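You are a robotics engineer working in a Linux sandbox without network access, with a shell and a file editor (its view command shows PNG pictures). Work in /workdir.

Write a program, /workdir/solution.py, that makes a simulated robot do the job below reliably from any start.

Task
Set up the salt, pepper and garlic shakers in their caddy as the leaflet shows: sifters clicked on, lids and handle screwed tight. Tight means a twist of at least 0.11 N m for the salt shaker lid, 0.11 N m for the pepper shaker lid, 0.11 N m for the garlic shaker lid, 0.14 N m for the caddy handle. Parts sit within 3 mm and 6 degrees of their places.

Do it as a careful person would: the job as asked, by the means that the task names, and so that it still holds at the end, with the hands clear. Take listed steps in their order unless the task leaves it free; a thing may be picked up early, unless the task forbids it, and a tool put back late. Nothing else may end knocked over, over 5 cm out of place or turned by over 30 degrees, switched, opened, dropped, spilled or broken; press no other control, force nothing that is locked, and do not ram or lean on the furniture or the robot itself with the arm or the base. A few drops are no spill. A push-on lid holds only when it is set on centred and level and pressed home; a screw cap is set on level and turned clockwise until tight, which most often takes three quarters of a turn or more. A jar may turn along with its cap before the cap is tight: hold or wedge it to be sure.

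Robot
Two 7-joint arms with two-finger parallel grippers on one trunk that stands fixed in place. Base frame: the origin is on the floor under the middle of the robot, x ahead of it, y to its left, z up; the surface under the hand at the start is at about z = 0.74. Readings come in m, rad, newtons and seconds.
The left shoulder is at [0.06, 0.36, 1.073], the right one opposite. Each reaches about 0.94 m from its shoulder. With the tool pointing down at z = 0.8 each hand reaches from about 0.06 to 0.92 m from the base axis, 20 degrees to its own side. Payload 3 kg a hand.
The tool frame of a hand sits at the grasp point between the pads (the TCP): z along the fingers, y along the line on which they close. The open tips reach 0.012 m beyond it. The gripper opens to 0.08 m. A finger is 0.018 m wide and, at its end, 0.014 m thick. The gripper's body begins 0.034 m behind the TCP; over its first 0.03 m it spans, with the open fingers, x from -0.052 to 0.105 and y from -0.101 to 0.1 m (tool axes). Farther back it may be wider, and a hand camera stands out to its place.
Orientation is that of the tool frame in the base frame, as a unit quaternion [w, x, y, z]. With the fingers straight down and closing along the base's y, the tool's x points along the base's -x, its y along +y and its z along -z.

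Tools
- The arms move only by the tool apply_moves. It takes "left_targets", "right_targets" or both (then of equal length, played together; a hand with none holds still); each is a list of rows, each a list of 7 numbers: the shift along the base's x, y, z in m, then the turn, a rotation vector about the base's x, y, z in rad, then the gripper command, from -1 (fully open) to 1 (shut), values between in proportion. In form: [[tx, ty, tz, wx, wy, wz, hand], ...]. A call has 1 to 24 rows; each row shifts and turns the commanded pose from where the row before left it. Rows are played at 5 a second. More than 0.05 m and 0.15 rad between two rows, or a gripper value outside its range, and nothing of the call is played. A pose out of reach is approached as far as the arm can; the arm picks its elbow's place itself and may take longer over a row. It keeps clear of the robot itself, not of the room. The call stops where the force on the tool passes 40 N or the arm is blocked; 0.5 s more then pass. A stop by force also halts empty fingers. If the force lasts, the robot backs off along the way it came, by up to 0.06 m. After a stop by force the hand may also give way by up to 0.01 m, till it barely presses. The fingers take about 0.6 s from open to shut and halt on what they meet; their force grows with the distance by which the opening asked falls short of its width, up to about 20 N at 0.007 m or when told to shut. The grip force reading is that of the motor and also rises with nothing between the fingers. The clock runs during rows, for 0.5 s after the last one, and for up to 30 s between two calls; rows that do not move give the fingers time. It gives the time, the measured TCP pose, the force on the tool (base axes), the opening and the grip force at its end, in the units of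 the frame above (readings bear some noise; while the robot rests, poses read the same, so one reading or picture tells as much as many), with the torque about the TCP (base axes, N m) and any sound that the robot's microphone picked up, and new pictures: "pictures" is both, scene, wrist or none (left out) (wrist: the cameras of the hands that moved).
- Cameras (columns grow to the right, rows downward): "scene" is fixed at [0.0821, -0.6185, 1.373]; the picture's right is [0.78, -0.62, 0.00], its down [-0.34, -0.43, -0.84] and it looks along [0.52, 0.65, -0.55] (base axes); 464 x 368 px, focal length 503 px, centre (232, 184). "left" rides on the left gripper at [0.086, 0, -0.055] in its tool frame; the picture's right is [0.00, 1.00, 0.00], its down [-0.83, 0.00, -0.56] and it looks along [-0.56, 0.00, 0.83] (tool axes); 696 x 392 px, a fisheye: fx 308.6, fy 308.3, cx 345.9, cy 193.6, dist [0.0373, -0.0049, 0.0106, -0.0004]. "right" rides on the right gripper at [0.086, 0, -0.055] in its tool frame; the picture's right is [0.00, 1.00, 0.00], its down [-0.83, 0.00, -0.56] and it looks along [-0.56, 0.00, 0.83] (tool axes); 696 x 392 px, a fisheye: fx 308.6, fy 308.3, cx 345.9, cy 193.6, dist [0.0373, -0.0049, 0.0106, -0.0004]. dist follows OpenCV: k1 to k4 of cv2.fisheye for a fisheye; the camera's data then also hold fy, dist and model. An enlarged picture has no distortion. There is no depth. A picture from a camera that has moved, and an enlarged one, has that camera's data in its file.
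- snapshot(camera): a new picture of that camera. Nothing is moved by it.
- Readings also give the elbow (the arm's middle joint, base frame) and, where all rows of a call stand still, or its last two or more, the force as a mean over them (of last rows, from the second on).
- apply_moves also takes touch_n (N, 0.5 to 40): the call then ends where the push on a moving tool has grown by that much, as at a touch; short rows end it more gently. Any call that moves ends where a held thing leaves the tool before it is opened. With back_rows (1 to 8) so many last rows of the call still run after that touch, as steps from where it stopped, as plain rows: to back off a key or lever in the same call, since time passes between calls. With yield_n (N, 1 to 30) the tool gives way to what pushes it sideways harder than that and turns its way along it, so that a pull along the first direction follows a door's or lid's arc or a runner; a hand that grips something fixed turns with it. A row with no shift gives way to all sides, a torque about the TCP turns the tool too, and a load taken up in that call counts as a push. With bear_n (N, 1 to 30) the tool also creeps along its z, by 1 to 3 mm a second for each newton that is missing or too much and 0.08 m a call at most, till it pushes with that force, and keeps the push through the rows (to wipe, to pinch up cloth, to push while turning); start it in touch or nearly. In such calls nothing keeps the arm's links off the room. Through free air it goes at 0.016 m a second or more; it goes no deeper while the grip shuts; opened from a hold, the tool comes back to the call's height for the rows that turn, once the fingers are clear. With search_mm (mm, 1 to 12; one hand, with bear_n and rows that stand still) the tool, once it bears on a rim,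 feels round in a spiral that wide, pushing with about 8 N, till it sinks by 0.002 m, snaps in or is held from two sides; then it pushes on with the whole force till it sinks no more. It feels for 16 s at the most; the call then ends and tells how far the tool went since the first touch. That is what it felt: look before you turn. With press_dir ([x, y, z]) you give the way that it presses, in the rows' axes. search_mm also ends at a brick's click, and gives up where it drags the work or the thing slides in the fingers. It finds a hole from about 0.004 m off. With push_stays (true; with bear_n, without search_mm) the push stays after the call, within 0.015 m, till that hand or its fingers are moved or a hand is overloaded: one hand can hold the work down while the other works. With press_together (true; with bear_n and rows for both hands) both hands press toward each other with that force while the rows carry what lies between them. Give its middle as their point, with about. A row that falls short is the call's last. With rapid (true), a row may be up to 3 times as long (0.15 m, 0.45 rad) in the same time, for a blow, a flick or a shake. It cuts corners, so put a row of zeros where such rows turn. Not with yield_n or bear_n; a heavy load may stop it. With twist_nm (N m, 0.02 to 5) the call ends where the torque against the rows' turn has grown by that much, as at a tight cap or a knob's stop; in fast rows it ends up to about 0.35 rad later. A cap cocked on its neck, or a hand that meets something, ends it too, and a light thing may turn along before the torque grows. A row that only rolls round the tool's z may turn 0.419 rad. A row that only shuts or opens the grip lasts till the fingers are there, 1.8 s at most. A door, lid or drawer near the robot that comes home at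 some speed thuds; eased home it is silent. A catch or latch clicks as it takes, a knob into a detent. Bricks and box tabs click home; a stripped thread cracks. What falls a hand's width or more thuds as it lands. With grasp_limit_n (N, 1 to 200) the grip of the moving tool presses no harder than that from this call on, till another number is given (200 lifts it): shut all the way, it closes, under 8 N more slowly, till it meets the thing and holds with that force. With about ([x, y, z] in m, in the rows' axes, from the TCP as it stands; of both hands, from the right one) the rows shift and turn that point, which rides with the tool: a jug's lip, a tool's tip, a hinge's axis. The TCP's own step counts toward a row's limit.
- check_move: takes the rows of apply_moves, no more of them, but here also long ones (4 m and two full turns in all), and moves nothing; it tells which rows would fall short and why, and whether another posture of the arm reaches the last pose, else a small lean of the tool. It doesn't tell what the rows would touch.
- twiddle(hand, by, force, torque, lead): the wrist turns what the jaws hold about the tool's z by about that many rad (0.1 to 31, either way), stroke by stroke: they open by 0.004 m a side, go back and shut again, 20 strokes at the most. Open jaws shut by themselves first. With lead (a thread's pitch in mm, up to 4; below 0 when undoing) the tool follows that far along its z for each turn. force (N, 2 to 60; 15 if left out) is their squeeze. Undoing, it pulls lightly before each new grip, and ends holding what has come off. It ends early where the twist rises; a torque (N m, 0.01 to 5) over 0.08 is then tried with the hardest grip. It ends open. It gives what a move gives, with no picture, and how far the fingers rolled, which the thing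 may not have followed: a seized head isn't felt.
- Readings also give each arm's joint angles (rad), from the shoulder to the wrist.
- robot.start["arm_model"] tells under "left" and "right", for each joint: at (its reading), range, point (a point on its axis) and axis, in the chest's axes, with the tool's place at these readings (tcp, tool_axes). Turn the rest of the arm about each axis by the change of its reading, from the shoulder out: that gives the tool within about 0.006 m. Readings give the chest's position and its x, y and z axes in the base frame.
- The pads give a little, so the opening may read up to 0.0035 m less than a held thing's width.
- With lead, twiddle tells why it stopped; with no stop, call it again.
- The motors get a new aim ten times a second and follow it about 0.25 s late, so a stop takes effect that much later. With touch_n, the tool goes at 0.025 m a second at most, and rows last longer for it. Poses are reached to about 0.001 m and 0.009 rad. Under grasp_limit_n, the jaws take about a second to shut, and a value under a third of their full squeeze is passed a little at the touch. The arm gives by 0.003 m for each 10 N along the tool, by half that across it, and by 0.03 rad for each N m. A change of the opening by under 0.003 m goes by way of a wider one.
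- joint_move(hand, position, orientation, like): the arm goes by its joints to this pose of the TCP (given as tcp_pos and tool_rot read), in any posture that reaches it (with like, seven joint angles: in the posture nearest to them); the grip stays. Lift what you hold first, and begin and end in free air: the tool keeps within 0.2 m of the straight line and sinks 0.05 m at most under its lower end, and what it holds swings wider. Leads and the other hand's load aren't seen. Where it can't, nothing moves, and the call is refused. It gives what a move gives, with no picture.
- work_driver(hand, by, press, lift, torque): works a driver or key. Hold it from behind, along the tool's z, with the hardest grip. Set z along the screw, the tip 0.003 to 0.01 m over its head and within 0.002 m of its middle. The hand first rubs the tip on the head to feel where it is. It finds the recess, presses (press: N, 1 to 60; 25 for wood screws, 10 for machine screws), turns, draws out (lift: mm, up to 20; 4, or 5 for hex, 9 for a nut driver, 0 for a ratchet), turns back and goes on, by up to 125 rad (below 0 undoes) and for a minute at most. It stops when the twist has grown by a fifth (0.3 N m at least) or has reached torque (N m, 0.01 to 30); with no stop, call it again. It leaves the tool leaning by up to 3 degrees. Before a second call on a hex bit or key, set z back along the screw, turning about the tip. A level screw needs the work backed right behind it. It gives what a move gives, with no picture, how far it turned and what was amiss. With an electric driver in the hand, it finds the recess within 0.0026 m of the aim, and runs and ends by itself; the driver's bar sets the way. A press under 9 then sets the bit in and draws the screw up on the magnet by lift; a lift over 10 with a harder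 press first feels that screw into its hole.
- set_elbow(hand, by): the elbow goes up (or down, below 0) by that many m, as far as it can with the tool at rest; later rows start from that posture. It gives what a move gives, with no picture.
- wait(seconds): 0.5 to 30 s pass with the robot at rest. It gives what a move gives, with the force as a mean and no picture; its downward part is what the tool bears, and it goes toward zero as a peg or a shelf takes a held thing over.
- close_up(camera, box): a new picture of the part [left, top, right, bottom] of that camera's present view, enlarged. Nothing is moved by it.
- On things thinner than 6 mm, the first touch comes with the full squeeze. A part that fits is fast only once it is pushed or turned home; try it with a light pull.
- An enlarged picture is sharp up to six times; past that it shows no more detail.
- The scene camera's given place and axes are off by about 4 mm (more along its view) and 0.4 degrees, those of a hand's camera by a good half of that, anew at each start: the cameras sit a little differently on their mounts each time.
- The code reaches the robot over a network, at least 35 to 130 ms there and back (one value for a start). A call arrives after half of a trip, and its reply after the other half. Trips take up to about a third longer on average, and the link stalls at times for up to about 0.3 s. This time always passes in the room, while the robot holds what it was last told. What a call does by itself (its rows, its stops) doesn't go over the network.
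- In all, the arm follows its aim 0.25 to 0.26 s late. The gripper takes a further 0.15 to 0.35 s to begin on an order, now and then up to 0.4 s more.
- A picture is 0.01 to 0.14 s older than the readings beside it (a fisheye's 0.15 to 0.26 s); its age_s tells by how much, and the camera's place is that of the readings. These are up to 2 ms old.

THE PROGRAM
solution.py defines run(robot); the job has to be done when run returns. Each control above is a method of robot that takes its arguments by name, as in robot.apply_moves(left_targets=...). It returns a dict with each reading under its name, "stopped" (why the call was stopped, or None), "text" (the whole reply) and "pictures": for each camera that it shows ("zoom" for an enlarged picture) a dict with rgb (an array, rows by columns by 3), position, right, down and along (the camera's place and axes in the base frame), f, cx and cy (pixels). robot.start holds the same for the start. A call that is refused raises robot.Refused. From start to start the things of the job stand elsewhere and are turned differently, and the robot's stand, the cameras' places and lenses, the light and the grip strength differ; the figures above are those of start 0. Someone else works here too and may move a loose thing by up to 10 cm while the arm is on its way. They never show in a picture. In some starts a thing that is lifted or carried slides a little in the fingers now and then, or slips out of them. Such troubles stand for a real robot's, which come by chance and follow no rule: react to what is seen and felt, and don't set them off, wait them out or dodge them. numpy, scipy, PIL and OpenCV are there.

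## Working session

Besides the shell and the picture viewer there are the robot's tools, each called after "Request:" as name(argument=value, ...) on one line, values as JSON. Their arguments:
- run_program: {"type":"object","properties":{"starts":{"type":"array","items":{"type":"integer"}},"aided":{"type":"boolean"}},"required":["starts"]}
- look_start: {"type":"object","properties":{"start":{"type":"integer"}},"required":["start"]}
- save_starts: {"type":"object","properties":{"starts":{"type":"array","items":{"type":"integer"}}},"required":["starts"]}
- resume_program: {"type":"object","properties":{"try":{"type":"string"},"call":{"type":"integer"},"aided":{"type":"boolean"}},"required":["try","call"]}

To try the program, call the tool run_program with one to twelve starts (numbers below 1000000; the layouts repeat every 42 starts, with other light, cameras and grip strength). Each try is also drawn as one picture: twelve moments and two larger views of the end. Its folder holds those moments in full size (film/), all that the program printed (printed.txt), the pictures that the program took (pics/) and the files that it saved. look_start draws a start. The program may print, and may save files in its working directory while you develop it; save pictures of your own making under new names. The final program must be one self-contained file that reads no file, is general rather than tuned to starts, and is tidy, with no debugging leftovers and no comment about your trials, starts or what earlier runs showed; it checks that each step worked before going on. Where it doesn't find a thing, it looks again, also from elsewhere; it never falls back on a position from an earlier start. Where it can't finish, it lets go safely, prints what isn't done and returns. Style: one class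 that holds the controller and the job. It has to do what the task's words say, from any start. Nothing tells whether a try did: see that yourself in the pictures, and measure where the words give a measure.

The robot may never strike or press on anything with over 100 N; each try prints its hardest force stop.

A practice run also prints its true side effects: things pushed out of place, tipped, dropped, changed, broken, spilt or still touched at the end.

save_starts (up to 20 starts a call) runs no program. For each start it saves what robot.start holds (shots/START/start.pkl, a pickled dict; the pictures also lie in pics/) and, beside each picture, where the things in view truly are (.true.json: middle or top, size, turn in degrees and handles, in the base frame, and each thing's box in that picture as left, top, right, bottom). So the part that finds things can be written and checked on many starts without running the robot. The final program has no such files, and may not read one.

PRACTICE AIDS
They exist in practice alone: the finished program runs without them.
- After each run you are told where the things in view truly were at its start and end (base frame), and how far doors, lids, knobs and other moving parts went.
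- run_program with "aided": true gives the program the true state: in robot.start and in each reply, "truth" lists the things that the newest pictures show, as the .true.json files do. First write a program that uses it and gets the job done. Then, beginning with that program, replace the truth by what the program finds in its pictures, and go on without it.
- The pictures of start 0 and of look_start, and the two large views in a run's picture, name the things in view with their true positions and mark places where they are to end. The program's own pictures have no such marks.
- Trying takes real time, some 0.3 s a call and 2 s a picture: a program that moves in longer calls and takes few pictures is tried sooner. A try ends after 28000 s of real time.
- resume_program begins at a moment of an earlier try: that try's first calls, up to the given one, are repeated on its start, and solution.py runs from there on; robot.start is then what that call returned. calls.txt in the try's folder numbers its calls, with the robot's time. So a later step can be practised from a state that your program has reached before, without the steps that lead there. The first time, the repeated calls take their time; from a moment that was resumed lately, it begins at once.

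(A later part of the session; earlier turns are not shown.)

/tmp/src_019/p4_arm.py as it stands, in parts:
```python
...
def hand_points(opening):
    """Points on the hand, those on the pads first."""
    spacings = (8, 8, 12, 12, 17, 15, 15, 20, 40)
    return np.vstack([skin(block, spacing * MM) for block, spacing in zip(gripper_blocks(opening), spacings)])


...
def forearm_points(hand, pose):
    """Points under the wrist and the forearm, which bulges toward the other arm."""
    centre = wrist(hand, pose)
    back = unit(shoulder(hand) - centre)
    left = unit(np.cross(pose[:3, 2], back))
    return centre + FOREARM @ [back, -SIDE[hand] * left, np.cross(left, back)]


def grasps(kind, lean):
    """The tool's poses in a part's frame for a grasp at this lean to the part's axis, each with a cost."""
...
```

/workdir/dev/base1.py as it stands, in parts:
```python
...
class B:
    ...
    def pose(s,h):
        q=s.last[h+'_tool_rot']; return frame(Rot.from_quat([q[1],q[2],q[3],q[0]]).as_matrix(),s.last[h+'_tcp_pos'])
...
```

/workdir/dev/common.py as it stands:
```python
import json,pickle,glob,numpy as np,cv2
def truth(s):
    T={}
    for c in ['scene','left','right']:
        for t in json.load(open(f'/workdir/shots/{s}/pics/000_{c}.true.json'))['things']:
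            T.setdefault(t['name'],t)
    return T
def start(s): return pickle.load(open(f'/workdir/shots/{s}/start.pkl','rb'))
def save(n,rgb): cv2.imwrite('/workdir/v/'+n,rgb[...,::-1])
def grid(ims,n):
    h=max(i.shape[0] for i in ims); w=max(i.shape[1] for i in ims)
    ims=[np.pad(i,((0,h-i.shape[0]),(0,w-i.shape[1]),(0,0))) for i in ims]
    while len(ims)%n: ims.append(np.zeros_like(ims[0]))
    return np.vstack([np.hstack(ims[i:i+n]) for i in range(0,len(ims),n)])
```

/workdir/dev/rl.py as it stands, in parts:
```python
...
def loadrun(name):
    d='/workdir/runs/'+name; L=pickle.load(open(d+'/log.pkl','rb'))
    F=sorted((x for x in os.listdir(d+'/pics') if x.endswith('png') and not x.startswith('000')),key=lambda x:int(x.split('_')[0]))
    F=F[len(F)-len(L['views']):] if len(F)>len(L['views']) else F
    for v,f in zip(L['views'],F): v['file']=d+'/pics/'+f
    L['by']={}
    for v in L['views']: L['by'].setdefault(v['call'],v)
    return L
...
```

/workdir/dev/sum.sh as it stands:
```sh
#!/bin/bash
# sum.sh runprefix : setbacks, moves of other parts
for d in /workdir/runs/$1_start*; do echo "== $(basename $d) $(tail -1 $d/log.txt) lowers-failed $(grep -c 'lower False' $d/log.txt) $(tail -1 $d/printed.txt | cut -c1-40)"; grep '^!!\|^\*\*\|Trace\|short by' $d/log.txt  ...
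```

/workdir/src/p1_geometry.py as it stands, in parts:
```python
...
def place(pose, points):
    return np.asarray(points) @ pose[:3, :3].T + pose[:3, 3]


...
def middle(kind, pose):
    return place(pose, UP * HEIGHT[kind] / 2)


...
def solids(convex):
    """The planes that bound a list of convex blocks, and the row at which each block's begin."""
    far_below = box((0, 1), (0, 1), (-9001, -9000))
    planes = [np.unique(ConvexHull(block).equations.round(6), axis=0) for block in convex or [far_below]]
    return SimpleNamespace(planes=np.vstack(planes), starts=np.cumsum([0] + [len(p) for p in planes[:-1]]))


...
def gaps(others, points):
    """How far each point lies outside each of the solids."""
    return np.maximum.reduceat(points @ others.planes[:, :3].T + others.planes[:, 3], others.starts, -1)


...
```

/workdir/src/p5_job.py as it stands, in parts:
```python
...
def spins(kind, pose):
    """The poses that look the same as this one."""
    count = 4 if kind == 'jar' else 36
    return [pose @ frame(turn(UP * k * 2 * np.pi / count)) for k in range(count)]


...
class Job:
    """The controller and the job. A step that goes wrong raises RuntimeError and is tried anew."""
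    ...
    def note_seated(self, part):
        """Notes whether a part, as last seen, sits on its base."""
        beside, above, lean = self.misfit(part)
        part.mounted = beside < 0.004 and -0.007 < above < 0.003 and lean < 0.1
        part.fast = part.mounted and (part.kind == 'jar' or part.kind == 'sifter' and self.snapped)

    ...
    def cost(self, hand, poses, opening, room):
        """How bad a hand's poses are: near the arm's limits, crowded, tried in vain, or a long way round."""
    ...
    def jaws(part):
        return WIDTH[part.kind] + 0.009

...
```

```bash
cd /workdir && dev/sum.sh 028 150 8; grep -v '^   #' runs/028_start148/log.txt | cut -c1-170 | sed -n 1,90p
```

```text
== 028_start123 end 678.5 cpu 113 wall 1621 elbow 0.36 0.36 lowers-failed 0 The shakers are in the caddy, the sifter
!! #21 [57] note: the salt shaker slipped out of the fingers best 0.00
== 028_start124 end 699.6 cpu 96 wall 1659 elbow 0.38 0.40 lowers-failed 0 The shakers are in the caddy, the sifter
== 028_start125 end 757.6 cpu 130 wall 1740 elbow 0.37 0.42 lowers-failed 0 The shakers are in the caddy, the sifter
== 028_start126 end 781.9 cpu 119 wall 1772 elbow 0.37 0.42 lowers-failed 0 The shakers are in the caddy, the sifter
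!! #107 [189] inspect: the garlic shaker is not where it was best 0.43
== 028_start136 end 719.0 cpu 134 wall 1801 elbow 0.37 0.38 lowers-failed 0 The shakers are in the caddy, the sifter
== 028_start137 end 767.5 cpu 182 wall 1801 elbow 0.38 0.38 lowers-failed 0 The shakers are in the caddy, the sifter
!! #179 [404] reach_for: the fingers met something beside the pepper shaker lid best 0.00
== 028_start139 end 620.9 cpu 97 wall 1500 elbow 0.38 0.38 lowers-failed 0 The shakers are in the caddy, the sifter
== 028_start142 end 785.5 cpu 208 wall 1938 elbow 0.36 0.38 lowers-failed 0 The shakers are in the caddy, the sifter
== 028_start143 end 721.8 cpu 167 wall 1780 elbow 0.38 0.41 lowers-failed 2 The shakers are in the caddy, the sifter
== 028_start145 end 956.1 cpu 257 wall 2075 elbow 0.39 0.38 lowers-failed 0 The shakers are in the caddy, the sifter
!! #21 [60] note: the salt shaker slipped out of the fingers best 0.00
!! #26 [70] inspect: the salt shaker is not where it was best 0.10
!! #165 [354] reach_for: the fingers met something beside the salt sifter best 0.00
!! #174 [374] reach_for: the fingers met something beside the salt sifter best 0.00
!! #222 [472] reach_for: the fingers met something beside the garlic sifter best 0.00
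== 028_start148 end 549.4 cpu 318 wall 1379 elbow 0.60 0.50 lowers-failed 0 Not done: pepper shaker, garlic shaker, 
!! #33 [84] approach: there is no way to grasp the pepper shaker best 0.76
!! #35 [89] approach: there is no way to grasp the pepper shaker best 0.00
!! #37 [102] inspect: the pepper shaker is not where it was best 0.13
!! #47 [115] approach: there is no way to grasp the pepper shaker best 0.00
!! #54 [166] approach: there is no way to grasp the pepper shaker best 0.77
!! #56 [171] inspect: the pepper shaker is not where it was best 0.12
!! #66 [185] approach: there is no way to grasp the pepper shaker best 0.00
!! #73 [238] approach: there is no way to grasp the pepper shaker best 0.75
== 028_start156 end 735.6 cpu 108 wall 1679 elbow 0.39 0.36 lowers-failed 0 The shakers are in the caddy, the sifter
!! #53 [108] inspect: the pepper shaker is not where it was best 0.45
  #9 survey 
      caddy  at(679.2 90.0 762.0) t0.0 ERR(-0.8 -0.0 0.0) tt0 ty-94.0
      salt shaker  at(778.9 305.1 795.0) t0.0 ERR(-2.1 0.1 0.0) tt0 ty128.0
      pepper shaker  at(812.3 155.9 763.0) t90.0 ERR(-1.7 -0.1 -0.0) tt90 ty5.0
      garlic shaker  at(542.5 179.6 786.8) t0.2 ERR(-0.5 0.6 0.8) tt0 ty174.0
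      salt sifter  at(555.5 -39.8 745.5) t0.0 ERR(-0.5 0.2 0.5) tt0 ty-54.0
      pepper sifter  at(622.1 -157.6 753.1) t1.4 ERR(0.1 0.4 -0.9) tt0 ty98.0
      garlic sifter  at(818.4 10.2 743.9) t1.4 ERR(0.4 1.2 -1.1) tt0 ty-125.0
      salt shaker lid  at(577.7 -216.1 760.4) t23.4 ERR(-0.3 -0.1 -0.6) tt24 ty-175.0
      pepper shaker lid  at(773.3 102.5 753.5) t0.0 ERR(-0.7 0.5 0.5) tt0 ty5.0
      garlic shaker lid  at(745.8 -183.2 762.5) t0.0 ERR(-0.2 0.8 0.5) tt0 ty-122.0
      caddy handle  at(748.1 -302.0 801.5) t0.0 ERR(0.1 -0.0 0.5) tt0 ty-154.0 s0.96 27.8s
#9 [11] advance ======== salt shaker
  #9 plan salt shaker c2.1 left seat_goals h65.0 lam-0 lean0 tw1.54 st0.635  
  #9 plan garlic sifter c11.6 left standing_goals h19.0 lam-22 lean23 tw-1.65 st0.700  4.6s
  #9 plan garlic sifter c11.3 left standing_goals h18.4 lam-15 lean16 tw-2.51 st0.708  4.4s
#9 [11] approach salt shaker
  #14 inspect at(780.4 304.7 795.0) t0.0 ERR(-0.6 -0.3 0.0) tt0 ty128.0 s0.79 
  #14 plan salt shaker c0.9 left seat_goals h65.0 lam-0 lean0 tw1.53 st0.637  
  #16 inspect at(780.4 304.6 795.0) t0.0 ERR(-0.6 -0.4 0.0) tt0 ty128.0 s0.88 
  #18 reach_for off(0.2 -0.4 0.5)  
  #19 set_grip 0.0457  
  #23 measure_held True at(676.8 162.7 940.7) t0.2 ERR(-0.2 -0.3 0.7) tt0 ty86.0 tcp-in-part(0.1 -0.5 65.2) axis[-0.0024  0.0011 -1.    ] s0.78 
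  #24 refit True caddy at(678.9 89.9 762.0) t0.0 ERR(-1.1 -0.1 -0.0) tt0 ty-94.0 s0.84 
  #27 lower True off(0.9 -0.2 0.3)  
  #28 set_grip 0.0791  
  #30 refit True salt shaker at(674.7 161.6 796.9) t0.0 ERR(-0.3 -0.4 -0.1) tt0 ty86.0 s0.78 
  #30 check_seated at(674.7 161.6 796.9) t0.0 ERR(-0.3 -0.4 -0.1) tt0 ty86.0 misfit(0.9 -0.1) True s0.78 
#30 [68] advance ======== pepper shaker
  #30 plan pepper shaker c48.4 left lying_goals h28.0 lam105 lean15 tw-0.55 st0.679  
  #30 plan garlic sifter c10.5 left standing_goals h19.0 lam-22 lean23 tw-1.65 st0.700  4.5s
  #30 plan garlic sifter c10.3 left standing_goals h18.4 lam-15 lean16 tw-2.51 st0.708  4.5s
  #30 plan pepper shaker c48.2 left lying_goals h28.0 lam105 lean15 tw-0.55 st0.679  
  #30 plan pepper shaker c48.4 left lying_goals h28.0 lam105 lean15 tw-0.55 st0.679  
  #30 plan pepper shaker c48.4 left lying_goals h28.0 lam105 lean15 tw-0.55 st0.679  
  #30 in_the_way -> None  2.6s
#30 [68] approach pepper shaker
  #33 inspect at(813.6 156.3 763.0) t90.0 ERR(-0.4 0.3 -0.0) tt90 ty5.0 s0.73 
  #33 plan NONE  
!! #33 [84] approach: there is no way to grasp the pepper shaker best 0.76
#33 [84] advance ======== pepper shaker
  #35 find pepper shaker  at(812.2 155.0 763.0) t90.0 ERR(-1.8 -1.0 0.0) tt90 ty5.0 s0.85 
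  #35 plan NONE  
  #35 plan garlic sifter c10.6 left standing_goals h19.0 lam-22 lean23 tw-1.65 st0.700  3.9s
  #35 plan garlic sifter c10.3 left standing_goals h18.4 lam-15 lean16 tw-2.51 st0.708  4.0s
  #35 plan NONE  
  #35 plan NONE  
  #35 plan NONE  
  #35 in_the_way -> None  2.1s
#35 [89] approach pepper shaker
!! #35 [89] approach: there is no way to grasp the pepper shaker best 0.00
#35 [89] advance ======== pepper shaker
!! #37 [102] inspect: the pepper shaker is not where it was best 0.13
  #47 survey 
      caddy  at(679.0 90.3 762.0) t0.0 ERR(-1.0 0.3 -0.0) tt0 ty-94.0
      pepper shaker  at(812.8 155.9 761.2) t89.3 ERR(-1.2 -0.1 -1.8) tt90 ty5.0
      garlic shaker  at(542.1 179.0 786.0) t0.0 ERR(-0.9 0.0 0.0) tt0 ty174.0
      salt sifter  at(555.3 -39.4 744.5) t1.0 ERR(-0.7 0.6 -0.5) tt0 ty-54.0
      pepper sifter  at(621.8 -157.4 752.4) t1.2 ERR(-0.2 0.6 -1.6) tt0 ty98.0
      garlic sifter  at(818.2 9.8 743.5) t1.3 ERR(0.2 0.8 -1.5) tt0 ty-125.0
      salt shaker lid  at(577.9 -216.1 759.6) t22.4 ERR(-0.1 -0.1 -1.4) tt24 ty-175.0
      pepper shaker lid  at(773.7 102.4 752.9) t0.8 ERR(-0.3 0.4 -0.1) tt0 ty5.0
      garlic shaker lid  at(746.1 -183.3 761.1) t1.5 ERR(0.1 0.7 -0.9) tt0 ty-122.0
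      caddy handle  at(749.0 -302.4 799.5) t0.6 ERR(1.0 -0.4 -1.5) tt0 ty-154.0 s0.85 21.5s
  #47 plan NONE  
  #47 plan garlic sifter c10.8 left standing_goals h19.0 lam-22 lean22 tw-1.77 st0.699  4.2s
  #47 plan garlic sifter c11.0 left standing_goals h18.4 lam-15 lean15 tw-2.42 st0.710  3.8s
  #47 plan NONE  
  #47 plan NONE  
  #47 plan NONE  
  #47 in_the_way -> None  1.8s
#47 [115] approach pepper shaker
!! #47 [115] approach: there is no way to grasp the pepper shaker best 0.00
#47 [115] advance ======== pepper shaker
  #51 find pepper shaker  at(812.0 155.2 763.0) t90.0 ERR(-2.0 -0.8 0.0) tt90 ty5.0 s0.85 
  #51 plan pepper shaker c48.6 left lying_goals h28.0 lam98 lean7 tw-0.51 st0.686  
  #51 plan garlic sifter c10.9 left standing_goals h19.0 lam-22 lean22 tw-1.57 st0.705  3.7s
  #51 plan garlic sifter c11.1 left standing_goals h18.4 lam-15 lean15 tw-2.42 st0.710  3.6s
  #51 plan pepper shaker c48.4 left lying_goals h28.0 lam98 lean7 tw-0.51 st0.686  
  #51 plan pepper shaker c48.6 left lying_goals h28.0 lam98 lean7 tw-0.51 st0.686  
  #51 plan pepper shaker c48.5 left lying_goals h28.0 lam98 lean7 tw-0.51 st0.686  
  #51 in_the_way -> None  1.9s
#51 [152] approach pepper shaker
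  #54 inspect at(813.6 156.2 763.0) t90.0 ERR(-0.4 0.2 -0.0) tt90 ty5.0 s0.73 
  #54 plan NONE  
!! #54 [166] approach: there is no way to grasp the pepper shaker best 0.77
#54 [166] advance ======== pepper shaker
!! #56 [171] inspect: the pepper shaker is not where it was best 0.12
  #66 survey 
      caddy  at(679.5 89.9 762.0) t0.0 ERR(-0.5 -0.1 -0.0) tt0 ty-94.0
```

View /workdir/runs/028_start148/film.png

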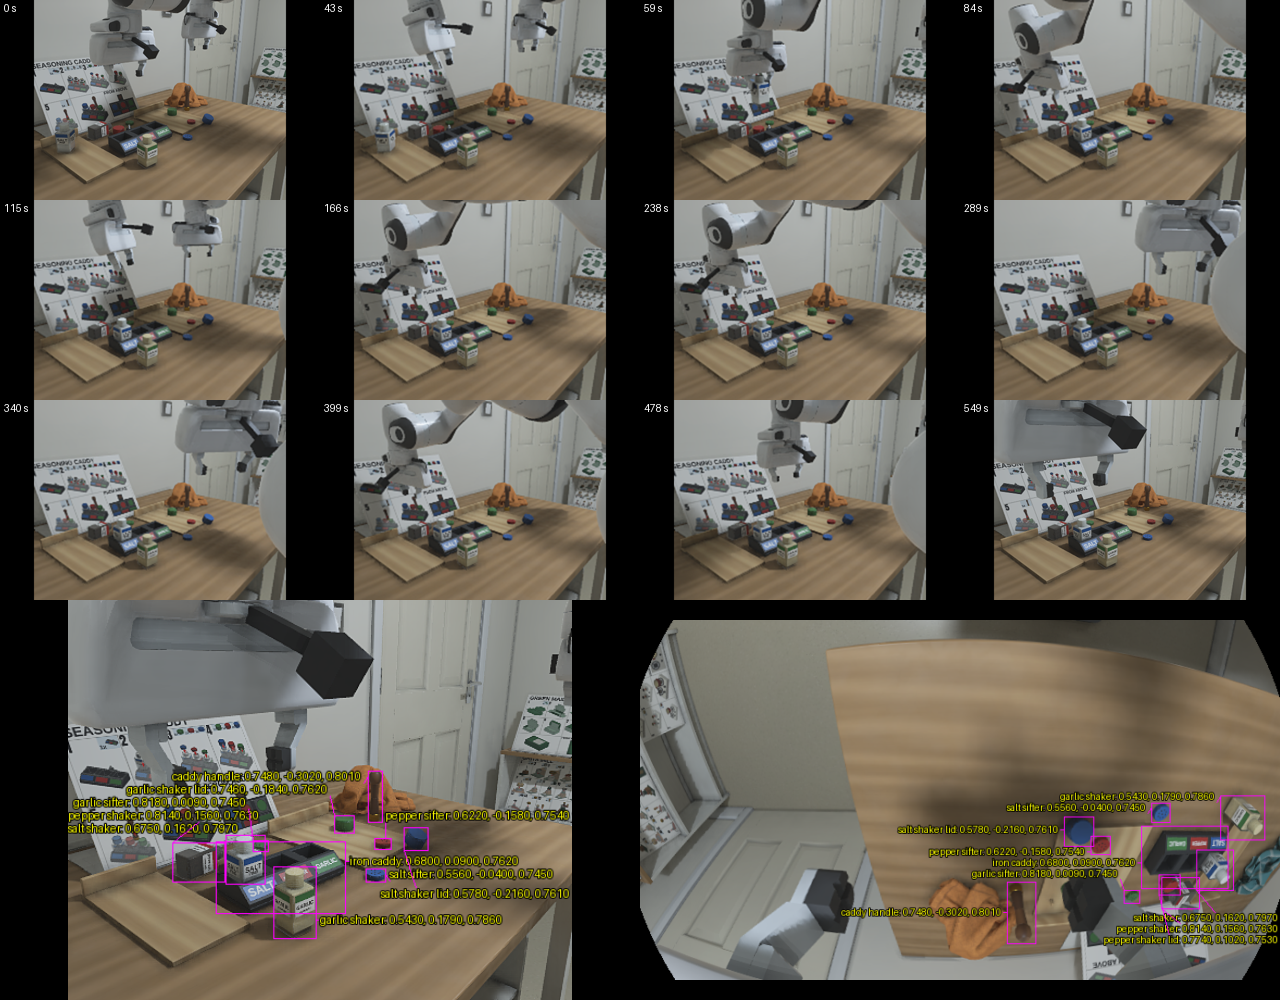

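```bash
cd /workdir && cat dev/t21.py; cat dev/rl.py; cat dev/t33.py; python dev/t33.py 028_start148 32 33 35 53 54
```

```text
# offline planner test on recorded surveys
from lab import *
import sys
for f in sorted(glob.glob('/workdir/src/p[45]*.py')): exec(compile(open(f).read(),f,'exec'))
import os
def job(s):
    j=Job(SimpleNamespace(start={'left_tool_rot':[0,0,1,0],'right_tool_rot':[0,0,1,0],'left_tcp_pos':[.5,.3,1],'right_tcp_pos':[.5,-.3,1]})); f=f'/tmp/job{s}.pkl'
    if not os.path.exists(f):
        log,T,M=load(s); V=[l['view'] for l in log if l['tag']=='survey']
        j.leaflet=find_leaflet(V); j.slabs,j.rails=find_boards(V); j.cloth=cloth_heights(V); j.find(V,j.parts,.3)
        pickle.dump((j.leaflet,j.slabs,j.rails,j.cloth,[p.pose for p in j.parts]),open(f,'wb'))
    j.leaflet,j.slabs,j.rails,j.cloth,P=pickle.load(open(f,'rb'))
    for p,q in zip(j.parts,P): p.pose=q; p.lost=False
    return j
for s in map(int,sys.argv[1:] if __name__=='__main__' else []):
    j=job(s)
    print('start',s)
    for p0 in j.pending():
        for k in range(8):
            t0=time.time(); p=p0
            pl=j.plan(p); ob=(j.soon_barred() if p.kind=="jar" else None) or (j.in_the_way(p,pl.cost) if pl.cost>14 else None)
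            if ob: print('   aside',ob.name,'for',p.name,round(pl.cost,1)); p=ob; pl=j.plan(p,True)
            if pl.hand is None: print('  no way',p.name); break
            h,g,route=pl.hand,pl.grasp,pl.route
            Tt=p.pose@g; room=j.room(p,middle(p.kind,p.pose)); room.hiding=j.hiding(p); c=j.grasp_cost(h,p,p.pose,g,room); t1=time.time()-t0
            c2,rel=j.best_release(h,p,g,route(p))
            if c+c2>6 or route!=j.seat_goals or abs(g[2,0])>.3: print(f"  {p.name:18s} t{np.degrees(tilt(p.pose)):3.0f} {h:5s} {route.__name__:14s} h{g[2,3]*1e3:.0f} r{np.hypot(*g[:2,3])*1e3:.0f} lam{np.degrees(np.arctan2(-g[2,0],-g[2,2])):4.0f} lean{np.degrees(leaning(Tt)):3.0f} st{stretch(h,Tt):.3f} pick {c:.1f} put {c2:.1f} lean{np.degrees(leaning(rel)):3.0f} at{rel[:2,3]} {t1:.1f}s")
            p.pose=rel@np.linalg.inv(g)
            if route==j.seat_goals:
                p.mounted=True
                if p.kind!='jar':
                    h,g=j.plan_fastening(p,j.seat(p)); Tt=j.seat(p)@g
                    if leaning(Tt)>.01: print('   fasten',p.name,h,np.degrees(leaning(Tt)).round(),twist(h,Tt).round(2),stretch(h,Tt).round(3))
                break
from common import *
import os,time,sys
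np.set_printoptions(precision=4,suppress=True,linewidth=200)
for f in sorted(glob.glob('/workdir/src/p*.py')): exec(compile(open(f).read(),f,'exec'))
def loadrun(name):
    d='/workdir/runs/'+name; L=pickle.load(open(d+'/log.pkl','rb'))
    F=sorted((x for x in os.listdir(d+'/pics') if x.endswith('png') and not x.startswith('000')),key=lambda x:int(x.split('_')[0]))
    F=F[len(F)-len(L['views']):] if len(F)>len(L['views']) else F
    for v,f in zip(L['views'],F): v['file']=d+'/pics/'+f
    L['by']={}
    for v in L['views']: L['by'].setdefault(v['call'],v)
    return L
def rgb_of(v): return cv2.imread(v['file'])[...,::-1].copy()
def view_of(v):
    return make_view(dict(v['pic'],rgb=rgb_of(v)),v['gains'],v['tcp']@v['mount'],[place(v['tcp'],b) for b in gripper_blocks(v['opening'])[:5]])
def sheet(L,calls,name='a.png',n=3,h=400):
    ims=[]
    for c in calls:
        im=rgb_of(L['by'][c]); im=cv2.resize(im,(im.shape[1]*h//im.shape[0],h),interpolation=cv2.INTER_AREA)
        cv2.putText(im,str(c),(4,20),0,.6,(255,255,0),2); ims.append(im)
    rows=[np.hstack(ims[i:i+n]) for i in range(0,len(ims),n)]; save(name,grid(rows,1))
def show_fit(view,kind,colour,P,reach=1.5e-3,size=450,pad=1.25,others=NOTHING):
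    im=np.clip(255*(np.clip(view.rgb,0,255)/255)**.8,0,255).astype('u1')
    u=project(view,place(P,np.vstack(blocks(kind)))); c=(u.min(0)+u.max(0))/2; r=(u.max(0)-u.min(0)).max()/2*pad; k=size/2/r
    im=cv2.warpAffine(im,np.float32([[k,0,size/2-k*c[0]],[0,k,size/2-k*c[1]]]),(size,size),flags=cv2.INTER_CUBIC)
    pts,N,o,cl,px,ins=find_edges(view,others,P,outline(kind,colour,view,P),reach)
    pt=lambda X: tuple(int(x) for x in np.round(((project(view,X)-c)*k+size/2)*16))
    for p,n,d,w in zip(pts,N,o,cl):
        cv2.circle(im,pt(p),20,(255,255,0) if w>.5 else (255,0,255),-1,cv2.LINE_AA,4)
        if w>.5: cv2.line(im,pt(p),pt(p+n*d*3),(0,0,0),1,cv2.LINE_AA,4)
    return im
from rl import *
L=loadrun(sys.argv[1]); C=sorted(L['by'])
sheet(L,[min(C,key=lambda c:abs(c-int(a))) for a in sys.argv[2:]],n=4 if len(sys.argv)>8 else 3)
```

View /workdir/v/a.png

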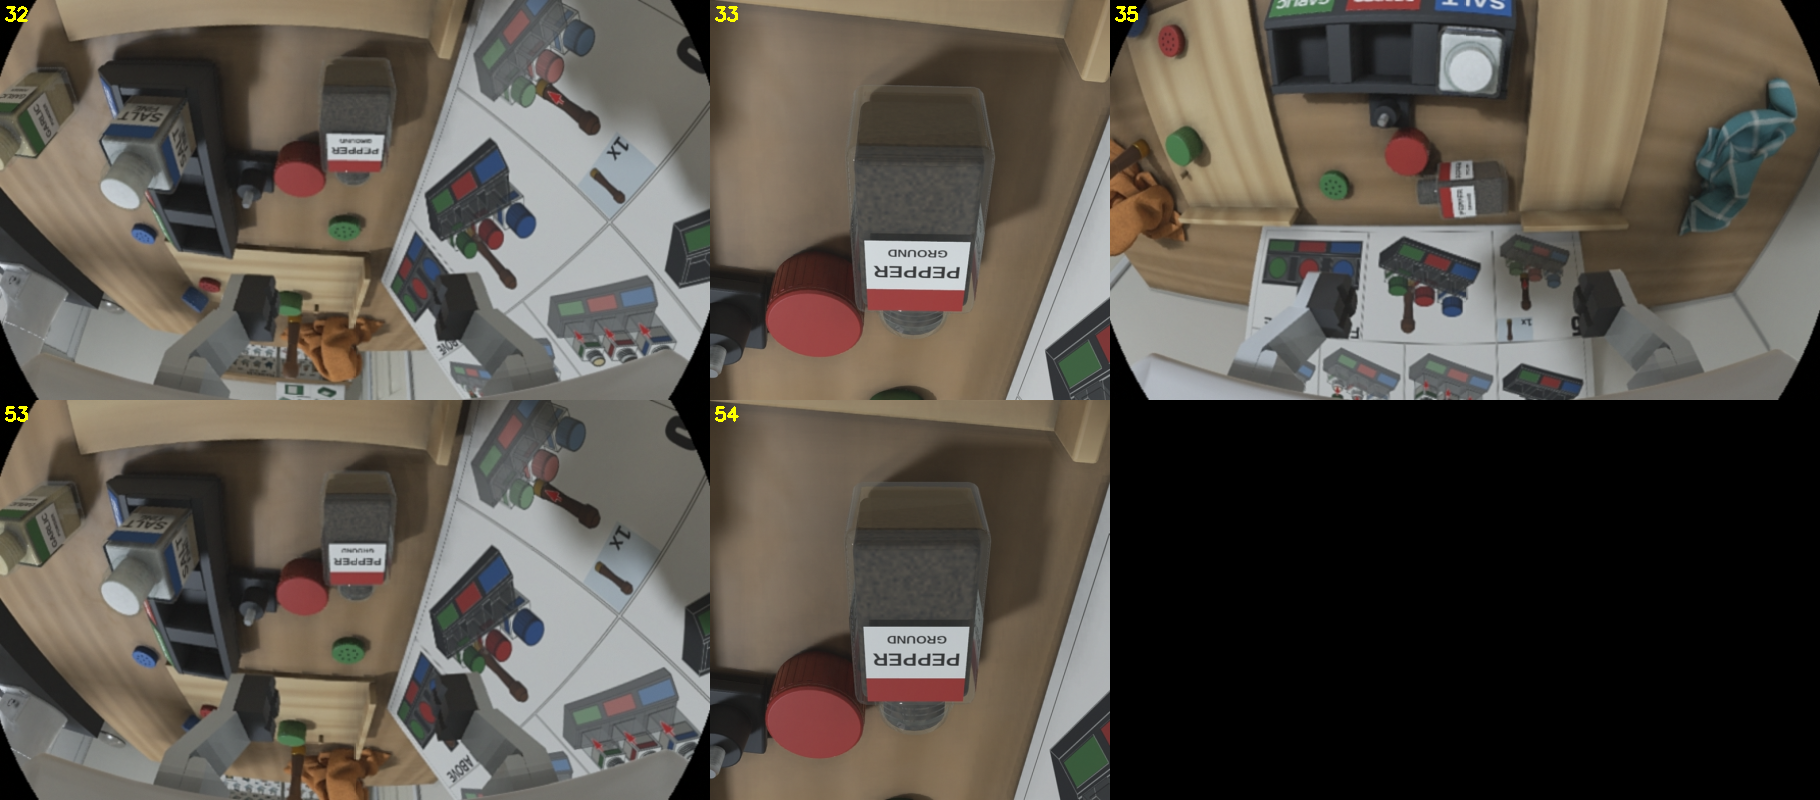

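```bash
cd /workdir && ls -d runs/*start106 runs/*start22 runs/*start64 2>/dev/null; for d in runs/*start106; do grep -v '^   #' $d/log.txt | cut -c1-170 | sed -n 1,60p; done
```

```text
runs/019_start106
  #9 survey 
      caddy  at(679.5 89.4 762.0) t0.0 ERR(-0.5 -0.6 -0.0) tt0 ty-94.0
      salt shaker  at(780.4 304.3 795.0) t0.0 ERR(-0.6 -0.7 0.0) tt0 ty128.0
      pepper shaker  at(813.1 154.7 763.0) t90.0 ERR(-0.9 -0.3 -0.0) tt90 ty5.0
      garlic shaker  at(542.8 177.7 786.0) t0.0 ERR(-0.2 -0.3 0.0) tt0 ty174.0
      salt sifter  at(555.5 -40.0 745.5) t0.0 ERR(-0.5 0.0 0.5) tt0 ty-54.0
      pepper sifter  at(622.1 -158.0 753.0) t2.1 ERR(0.1 -0.0 -1.0) tt0 ty98.0
      garlic sifter  at(818.2 8.7 744.6) t1.1 ERR(0.2 -0.3 -0.4) tt0 ty-125.0
      salt shaker lid  at(578.0 -216.5 759.8) t22.8 ERR(-0.0 0.5 -1.2) tt24 ty-175.0
      pepper shaker lid  at(773.9 101.4 753.5) t0.0 ERR(-0.1 0.4 0.5) tt0 ty5.0
      garlic shaker lid  at(746.3 -184.2 761.5) t0.6 ERR(0.3 -0.2 -0.5) tt0 ty-122.0
      caddy handle  at(748.2 -302.9 800.2) t0.4 ERR(0.2 -0.9 -0.8) tt0 ty-154.0 s0.93 32.4s
#9 [11] advance ======== salt shaker
  #9 plan salt shaker c2.1 left seat_goals h65.0 lam-0 lean0 tw1.54 st0.637  
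  #9 plan garlic sifter c10.5 left standing_goals h19.0 lam-23 lean23 tw-1.65 st0.703  4.9s
  #9 plan garlic sifter c10.7 left standing_goals h18.4 lam-15 lean15 tw-2.51 st0.711  4.8s
#9 [11] approach salt shaker
  #13 inspect at(780.9 304.4 795.0) t0.0 ERR(-0.1 -0.6 -0.0) tt0 ty128.0 s0.79 
  #13 plan salt shaker c0.9 left seat_goals h65.0 lam-0 lean0 tw1.53 st0.637  
  #15 inspect at(780.9 304.6 795.0) t0.0 ERR(-0.1 -0.4 0.0) tt0 ty128.0 s0.88 
  #17 reach_for off(-0.3 -0.0 -0.4)  
  #18 set_grip 0.0457  
  #22 measure_held True at(676.3 161.6 942.0) t0.5 ERR(0.3 0.6 0.0) tt0 ty85.0 tcp-in-part(0.5 0.1 64.9) axis[ 0.0093  0.0017 -1.    ] s0.78 
  #23 refit True caddy at(679.8 89.6 762.0) t0.0 ERR(-0.2 -0.4 -0.0) tt0 ty-94.0 s0.83 
  #26 lower True off(1.8 0.6 0.6)  
  #27 set_grip 0.0667  
  #29 refit True salt shaker at(677.3 162.4 796.9) t0.1 ERR(0.3 0.4 -0.1) tt0 ty85.0 s0.78 
  #29 check_seated at(677.3 162.4 796.9) t0.1 ERR(0.3 0.4 -0.1) tt0 ty85.0 misfit(1.1 -0.1) True s0.78 
#29 [67] advance ======== pepper shaker
  #29 plan pepper shaker c37.9 left lying_goals h28.0 lam98 lean7 tw-0.49 st0.686  
  #29 plan garlic sifter c9.5 left standing_goals h19.0 lam-23 lean23 tw-1.65 st0.703  4.4s
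  #29 plan garlic sifter c9.7 left standing_goals h18.4 lam-15 lean15 tw-2.51 st0.711  4.2s
  #29 plan pepper shaker c37.9 left lying_goals h28.0 lam98 lean7 tw-0.49 st0.686  
  #29 plan pepper shaker c37.9 left lying_goals h28.0 lam98 lean7 tw-0.49 st0.686  
  #29 plan pepper shaker c37.9 left lying_goals h28.0 lam98 lean7 tw-0.49 st0.686  
  #29 in_the_way -> None  2.2s
#29 [67] approach pepper shaker
  #32 inspect at(813.8 155.4 763.0) t90.0 ERR(-0.2 0.4 -0.0) tt90 ty5.0 s0.74 
  #32 plan pepper shaker c43.4 left lying_goals h28.0 lam98 lean7 tw-0.52 st0.688  
  #34 inspect at(813.8 155.4 763.0) t90.0 ERR(-0.2 0.4 -0.0) tt90 ty5.0 s0.81 
  #36 reach_for off(-0.1 0.5 -0.6)  
  #37 set_grip 0.0458  
  #40 find caddy handle LOST at(748.2 -302.9 800.2) t0.4 ERR(0.2 -0.9 -0.8) tt0 ty-154.0 s0.37 1.0s
  #41 measure_held False at(420.8 -21.0 919.0) t89.6 ERR(-0.2 -0.0 0.0) tt90 ty0.0 tcp-in-part(-0.1 0.6 27.3) axis[-0.9912 -0.0011  0.1325] s0.26 
  #44 lower True off(-0.7 0.5 0.4)  
  #45 set_grip 0.0668  
#46 [105] advance ======== pepper shaker
  #46 plan pepper shaker c6.3 left standing_goals h65.0 lam38 lean53 tw0.15 st0.618  
  #46 plan garlic sifter c9.1 left standing_goals h19.0 lam-22 lean23 tw-1.86 st0.698  4.8s
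  #46 plan garlic sifter c9.7 left standing_goals h18.4 lam-15 lean15 tw-2.51 st0.711  4.6s
#46 [105] approach pepper shaker
  #48 find caddy handle LOST at(748.2 -302.9 800.2) t0.4 ERR(0.2 -0.9 -0.8) tt0 ty-154.0 s0.29 
  #49 inspect at(420.0 -21.1 764.4) t87.5 ERR(1.0 -1.1 1.4) tt90 ty0.0 s0.78 
  #49 plan pepper shaker c6.1 left standing_goals h65.0 lam38 lean50 tw0.17 st0.608  
  #51 inspect at(419.3 -19.9 762.3) t89.0 ERR(0.3 0.1 -0.7) tt90 ty0.0 s0.87 
  #53 reach_for off(-0.3 -0.4 -0.3)  
  #54 set_grip 0.0457  
  #57 find caddy handle LOST at(748.2 -302.9 800.2) t0.4 ERR(0.2 -0.9 -0.8) tt0 ty-154.0 s0.33 
  #58 measure_held True at(458.8 -121.1 940.9) t0.3 ERR(-0.2 -1.1 0.9) tt1 ty0.0 tcp-in-part(0.1 -0.2 65.3) axis[-0.6119 -0.0014 -0.7909] s0.75 
  #61 lower True off(0.1 -0.2 0.9)  
```

```bash
cd /workdir && cat dev/t52.py; cat > dev/jb.py <<'E'
from rl import *
def job_at(run, call, mounted=()):
    L=loadrun(run); C=sorted(L['by']); v=L['by'][min(C,key=lambda c:abs(c-call))]
    r={'left_tool_rot':[0,0,1,0],'right_tool_rot':[0,0,1,0],'left_tcp_pos':[.5,.3,1],'right_tcp_pos':[.5,-.3,1]}
    j=Job(SimpleNamespace(start=r)); j.slabs,j.rails,j.leaflet,j.cloth=L['furniture']
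    for p in j.parts: p.pose=v['parts'][p.name]; p.lost=False
    for p in j.parts[1:]:
        j.note_seated(p)
    j.by={p.name:p for p in j.parts}; j.L=L; j.v=v
    return j
E
cat > dev/t60.py <<'E'
from jb import *
for run,call in (('028_start148',34),('019_start106',34)):
    j=job_at(run,call); p=j.by['pepper shaker']
    print(j.leaflet[0][[0,1,2,3]]); print(p.pose)
    room=j.room(p,middle('jar',p.pose))
    for lean in np.radians([75,90,98,105]):
      for g,e in grasps('jar',lean):
        best=min(((j.cost('left',[p.pose@s@g],j.jaws(p),room),k) for k,s in enumerate(spins('jar',np.eye(4)))))
        T=p.pose@spins('jar',np.eye(4))[best[1]]@g
        pts=place(T,hand_points(j.jaws(p)))
        print(round(np.degrees(lean)),g[2,3],round(best[0],1),'leaf gap',gaps(solids(j.leaflet),pts).min().round(4),'forearm',gaps(solids(j.leaflet),forearm_points('left',T)).min().round(4),np.sort(gaps(room,pts).min(0))[:4])
E
cd dev && OMP_NUM_THREADS=1 python t60.py
```

```text
# t52.py run call z : nearest things to the hand at the TCP of a logged view, lowered to z
from rl import *
L=loadrun(sys.argv[1]); v=L['by'][int(sys.argv[2])]
J=Job(SimpleNamespace(start={})); J.slabs,J.rails,J.leaflet,J.cloth=L['furniture']
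T=v['tcp'].copy(); T[:3,3]=eval(sys.argv[3]); print(T)
named=[(p,b) for p,P in v['parts'].items() if P is not None for b in [place(P,x) for x in blocks(next(q for q in J.parts if q.name==p).kind)]]+[('slab',b) for b in J.slabs]+[('rail',b) for b in J.rails]+[('leaflet',b) for b in J.leaflet]
S=solids([b for _,b in named])
G=gripper_blocks(v['opening'])
out=[]
for i,b in enumerate(G):
    p=skin(b,.003); g=gaps(S,place(T,p))
    for k in range(len(named)): out.append((g[:,k].min(),i,named[k][0],(p[g[:,k].argmin()]*1e3).round()))
p=forearm_points(v['hand'],T); g=gaps(S,p)
for k in range(len(named)): out.append((g[:,k].min(),'fore',named[k][0],0))
for o in sorted(out,key=first)[:12]: print('%.1f'%(o[0]*1e3),*o[1:])
[[ 0.8805 -0.1125  0.74  ]
 [ 0.8805  0.3095  0.74  ]
 [ 1.0155 -0.1125  1.006 ]
 [ 1.0155  0.3095  1.006 ]]
[[-0.9942 -0.      0.1073  0.8074]
 [-0.1073  0.     -0.9942  0.2017]
 [ 0.     -1.     -0.      0.763 ]
 [ 0.      0.      0.      1.    ]]
75 0.065 inf leaf gap 0.0371 forearm 0.2039 [-0.08   -0.0119 -0.0117 -0.0042]
75 0.046 inf leaf gap 0.0389 forearm 0.2074 [-0.08   -0.0151 -0.0099 -0.008 ]
75 0.028 inf leaf gap 0.0406 forearm 0.2107 [-0.08   -0.0151 -0.0108 -0.008 ]
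90 0.065 inf leaf gap 0.0384 forearm 0.199 [-0.08   -0.0162 -0.0151 -0.0119]
90 0.046 inf leaf gap 0.0402 forearm 0.2027 [-0.08   -0.0151 -0.0119 -0.005 ]
90 0.028 53.9 leaf gap -0.0052 forearm 0.1734 [-0.0052 -0.0052  0.0045  0.0059]
98 0.065 78.2 leaf gap -0.007 forearm 0.1685 [-0.007  -0.007  -0.0016  0.0045]
98 0.046 53.2 leaf gap -0.0052 forearm 0.1716 [-0.0052 -0.0052  0.0045  0.0077]
98 0.028 39.5 leaf gap -0.0034 forearm 0.1746 [-0.0034 -0.0034  0.0045  0.0071]
105 0.065 82.1 leaf gap -0.0068 forearm 0.1684 [-0.0068 -0.0068 -0.0029  0.0039]
105 0.046 52.4 leaf gap -0.005 forearm 0.1715 [-0.005  -0.005   0.0039  0.0064]
105 0.028 38.9 leaf gap -0.0033 forearm 0.1745 [-0.0033 -0.0033  0.0039  0.0058]
[[ 0.883 -0.118  0.74 ]
 [ 0.883  0.304  0.74 ]
 [ 1.018 -0.118  1.006]
 [ 1.018  0.304  1.006]]
[[-0.9969 -0.      0.0791  0.8102]
 [-0.0791  0.     -0.9969  0.2013]
 [ 0.     -1.     -0.      0.763 ]
 [ 0.      0.      0.      1.    ]]
75 0.065 inf leaf gap 0.0386 forearm 0.2053 [-0.08   -0.0124 -0.0119 -0.0059]
75 0.046 inf leaf gap 0.0399 forearm 0.2084 [-0.08   -0.0151 -0.0126 -0.008 ]
75 0.028 inf leaf gap 0.0412 forearm 0.2109 [-0.08   -0.0151 -0.0098 -0.008 ]
90 0.065 inf leaf gap 0.04 forearm 0.1994 [-0.08   -0.0151 -0.0136 -0.0115]
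90 0.046 57.5 leaf gap -0.0057 forearm 0.1714 [-0.0057 -0.0057  0.0045  0.0083]
90 0.028 47.6 leaf gap -0.0044 forearm 0.1739 [-0.0044 -0.0044  0.0045  0.0055]
98 0.065 60.6 leaf gap -0.0054 forearm 0.1693 [-0.0054 -0.0054 -0.0004  0.0045]
98 0.046 44.3 leaf gap -0.004 forearm 0.1719 [-0.004  -0.004   0.0045  0.007 ]
98 0.028 34.1 leaf gap -0.0028 forearm 0.1745 [-0.0028 -0.0028  0.0045  0.0065]
105 0.065 73.9 leaf gap -0.0064 forearm 0.1687 [-0.0064 -0.0064 -0.0016  0.0039]
105 0.046 53.3 leaf gap -0.0051 forearm 0.1714 [-0.0051 -0.0051  0.0039  0.0059]
105 0.028 43.2 leaf gap -0.0038 forearm 0.174 [-0.0038 -0.0038  0.0039  0.0057]
```

```bash
cd /workdir && grep -B14 -A3 '^!! #179' runs/028_start137/log.txt | cut -c1-210; echo; grep -B9 -A2 '^!! #\(165\|174\|222\)' runs/028_start145/log.txt | cut -c1-210
```

```text
#162 [367] approach pepper shaker lid
   #164 [376] joint_m left p[0.3595, 0.4203, 1.0502] F[0.2, -0.4, -0.8] M[0.0, -0.05, 0.03] w0.064 
   #165 [378] joint_m right p[0.6005, -0.2203, 1.0504] F[0.1, 0.1, 1.2] M[-0.03, 0.03, 0.01] w0.0798 
  #169 inspect at(925.3 -182.4 753.4) t6.1 ERR(0.3 1.6 0.4) tt0 ty-56.0 s0.82 
  #169 plan pepper shaker lid c19.8 right standing_goals h32.8 lam-30 lean32 tw2.20 st0.715  2.4s
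  #172 inspect at(924.2 -181.9 753.5) t8.0 ERR(-0.8 2.1 0.5) tt0 ty-56.0 s0.82 
  #172 inspect at(925.2 -183.0 753.5) t0.0 ERR(0.2 1.0 0.5) tt0 ty-56.0 s0.76 
  #172 plan pepper shaker lid c19.4 right standing_goals h29.4 lam-38 lean38 tw2.71 st0.715  2.2s
  #175 inspect at(925.3 -182.5 753.6) t6.2 ERR(0.3 1.5 0.6) tt0 ty-56.0 s0.82 
  #175 inspect at(925.2 -183.4 753.5) t0.0 ERR(0.2 0.6 0.5) tt0 ty-56.0 s0.78 
  #175 plan pepper shaker lid c18.9 right standing_goals h29.4 lam-38 lean37 tw2.71 st0.715  2.0s
  #177 inspect at(924.6 -183.2 753.7) t4.1 ERR(-0.4 0.8 0.7) tt0 ty-56.0 s0.85 
   #178 [403] apply_m right p[0.9235, -0.1856, 0.7771] F[-0.7, -0.8, 0.0] M[-0.01, 0.02, 0.0] w0.0476 
   #179 [404] apply_m right p[0.9227, -0.1834, 0.7697] F[-0.3, 0.0, 0.3] M[0.0, 0.01, -0.03] w0.0476 stopped in row 1 (right hand): touch
!! #179 [404] reach_for: the fingers met something beside the pepper shaker lid best 0.00
#181 [407] advance ======== pepper shaker lid
  #181 plan pepper shaker lid c23.4 right standing_goals h32.9 lam-38 lean34 tw2.28 st0.713  2.4s
  #181 in_the_way -> None  

  #158 check_seated at(567.4 140.5 797.1) t0.2 ERR(-0.6 -0.5 0.1) tt0 ty-1.0 misfit(1.2 0.6) True s0.78 
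#158 [337] advance ======== salt sifter
  #158 plan salt sifter c7.3 left seat_goals h14.5 lam-0 lean0 tw0.88 st0.679  4.2s
#158 [337] approach salt sifter
  #161 inspect at(797.4 181.8 745.5) t0.0 ERR(-1.6 -0.2 0.5) tt0 ty-76.0 s0.74 
  #161 plan salt sifter c8.9 left seat_goals h14.5 lam-0 lean0 tw0.88 st0.680  4.1s
  #163 inspect at(797.3 181.7 746.4) t1.1 ERR(-1.7 -0.3 1.4) tt0 ty-76.0 s0.79 
   #164 [353] apply_m left p[0.7964, 0.1822, 0.7632] F[-0.8, -0.7, 0.0] M[0.01, -0.01, -0.04] w0.0401 
   #165 [354] apply_m left p[0.7963, 0.1818, 0.762] F[0.0, 0.3, -0.1] M[0.01, 0.0, -0.01] w0.0401 stopped in row 1 (left hand): touch
!! #165 [354] reach_for: the fingers met something beside the salt sifter best 0.00
#167 [358] advance ======== salt sifter
  #167 plan salt sifter c11.2 left seat_goals h14.5 lam-0 lean1 tw1.02 st0.676  4.6s
#167 [358] approach salt sifter
  #170 inspect at(797.5 181.3 745.5) t0.0 ERR(-1.5 -0.7 0.5) tt0 ty-76.0 s0.74 
  #170 plan salt sifter c10.9 left seat_goals h14.5 lam-0 lean0 tw0.85 st0.680  3.7s
  #172 inspect at(797.7 181.2 745.5) t0.0 ERR(-1.3 -0.8 0.5) tt0 ty-76.0 s0.84 
   #173 [373] apply_m left p[0.7968, 0.1826, 0.7634] F[0.2, -0.4, 0.2] M[0.03, 0.05, -0.01] w0.0402 
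   #174 [374] apply_m left p[0.7968, 0.1821, 0.7612] F[0.4, -0.4, 0.9] M[0.04, 0.02, -0.03] w0.0402 stopped in row 1 (left hand): touch
!! #174 [374] reach_for: the fingers met something beside the salt sifter best 0.00
#176 [377] advance ======== salt sifter
  #176 plan salt sifter c19.8 left seat_goals h14.5 lam-0 lean0 tw0.85 st0.680  4.2s
--
  #216 plan garlic sifter c15.8 left seat_goals h18.4 lam15 lean14 tw1.25 st0.708  5.5s
  #216 plan garlic sifter c8.9 left seat_goals h18.4 lam15 lean13 tw0.86 st0.704  5.7s
  #216 plan caddy handle c3.0 left standing_goals h108.5 lam-0 lean0 tw0.73 st0.661  
  #216 in_the_way -> None  11.5s
#216 [442] approach garlic sifter
  #219 inspect at(793.3 -11.7 745.5) t0.0 ERR(-0.7 0.3 0.5) tt0 ty-64.0 s0.79 
  #219 plan garlic sifter c18.3 left seat_goals h16.4 lam15 lean15 tw1.45 st0.705  5.1s
  #221 inspect at(793.2 -11.7 745.5) t0.0 ERR(-0.8 0.3 0.5) tt0 ty-64.0 s0.88 
   #222 [472] apply_m left p[0.7869, -0.0121, 0.7861] F[0.9, 0.9, 1.6] M[0.0, 0.03, 0.0] w0.0438 stopped in row 3 (left hand): touch
!! #222 [472] reach_for: the fingers met something beside the garlic sifter best 0.00
#224 [475] advance ======== garlic sifter
  #224 plan garlic sifter c19.2 right seat_goals h16.4 lam15 lean15 tw-1.17 st0.690  5.3s
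```

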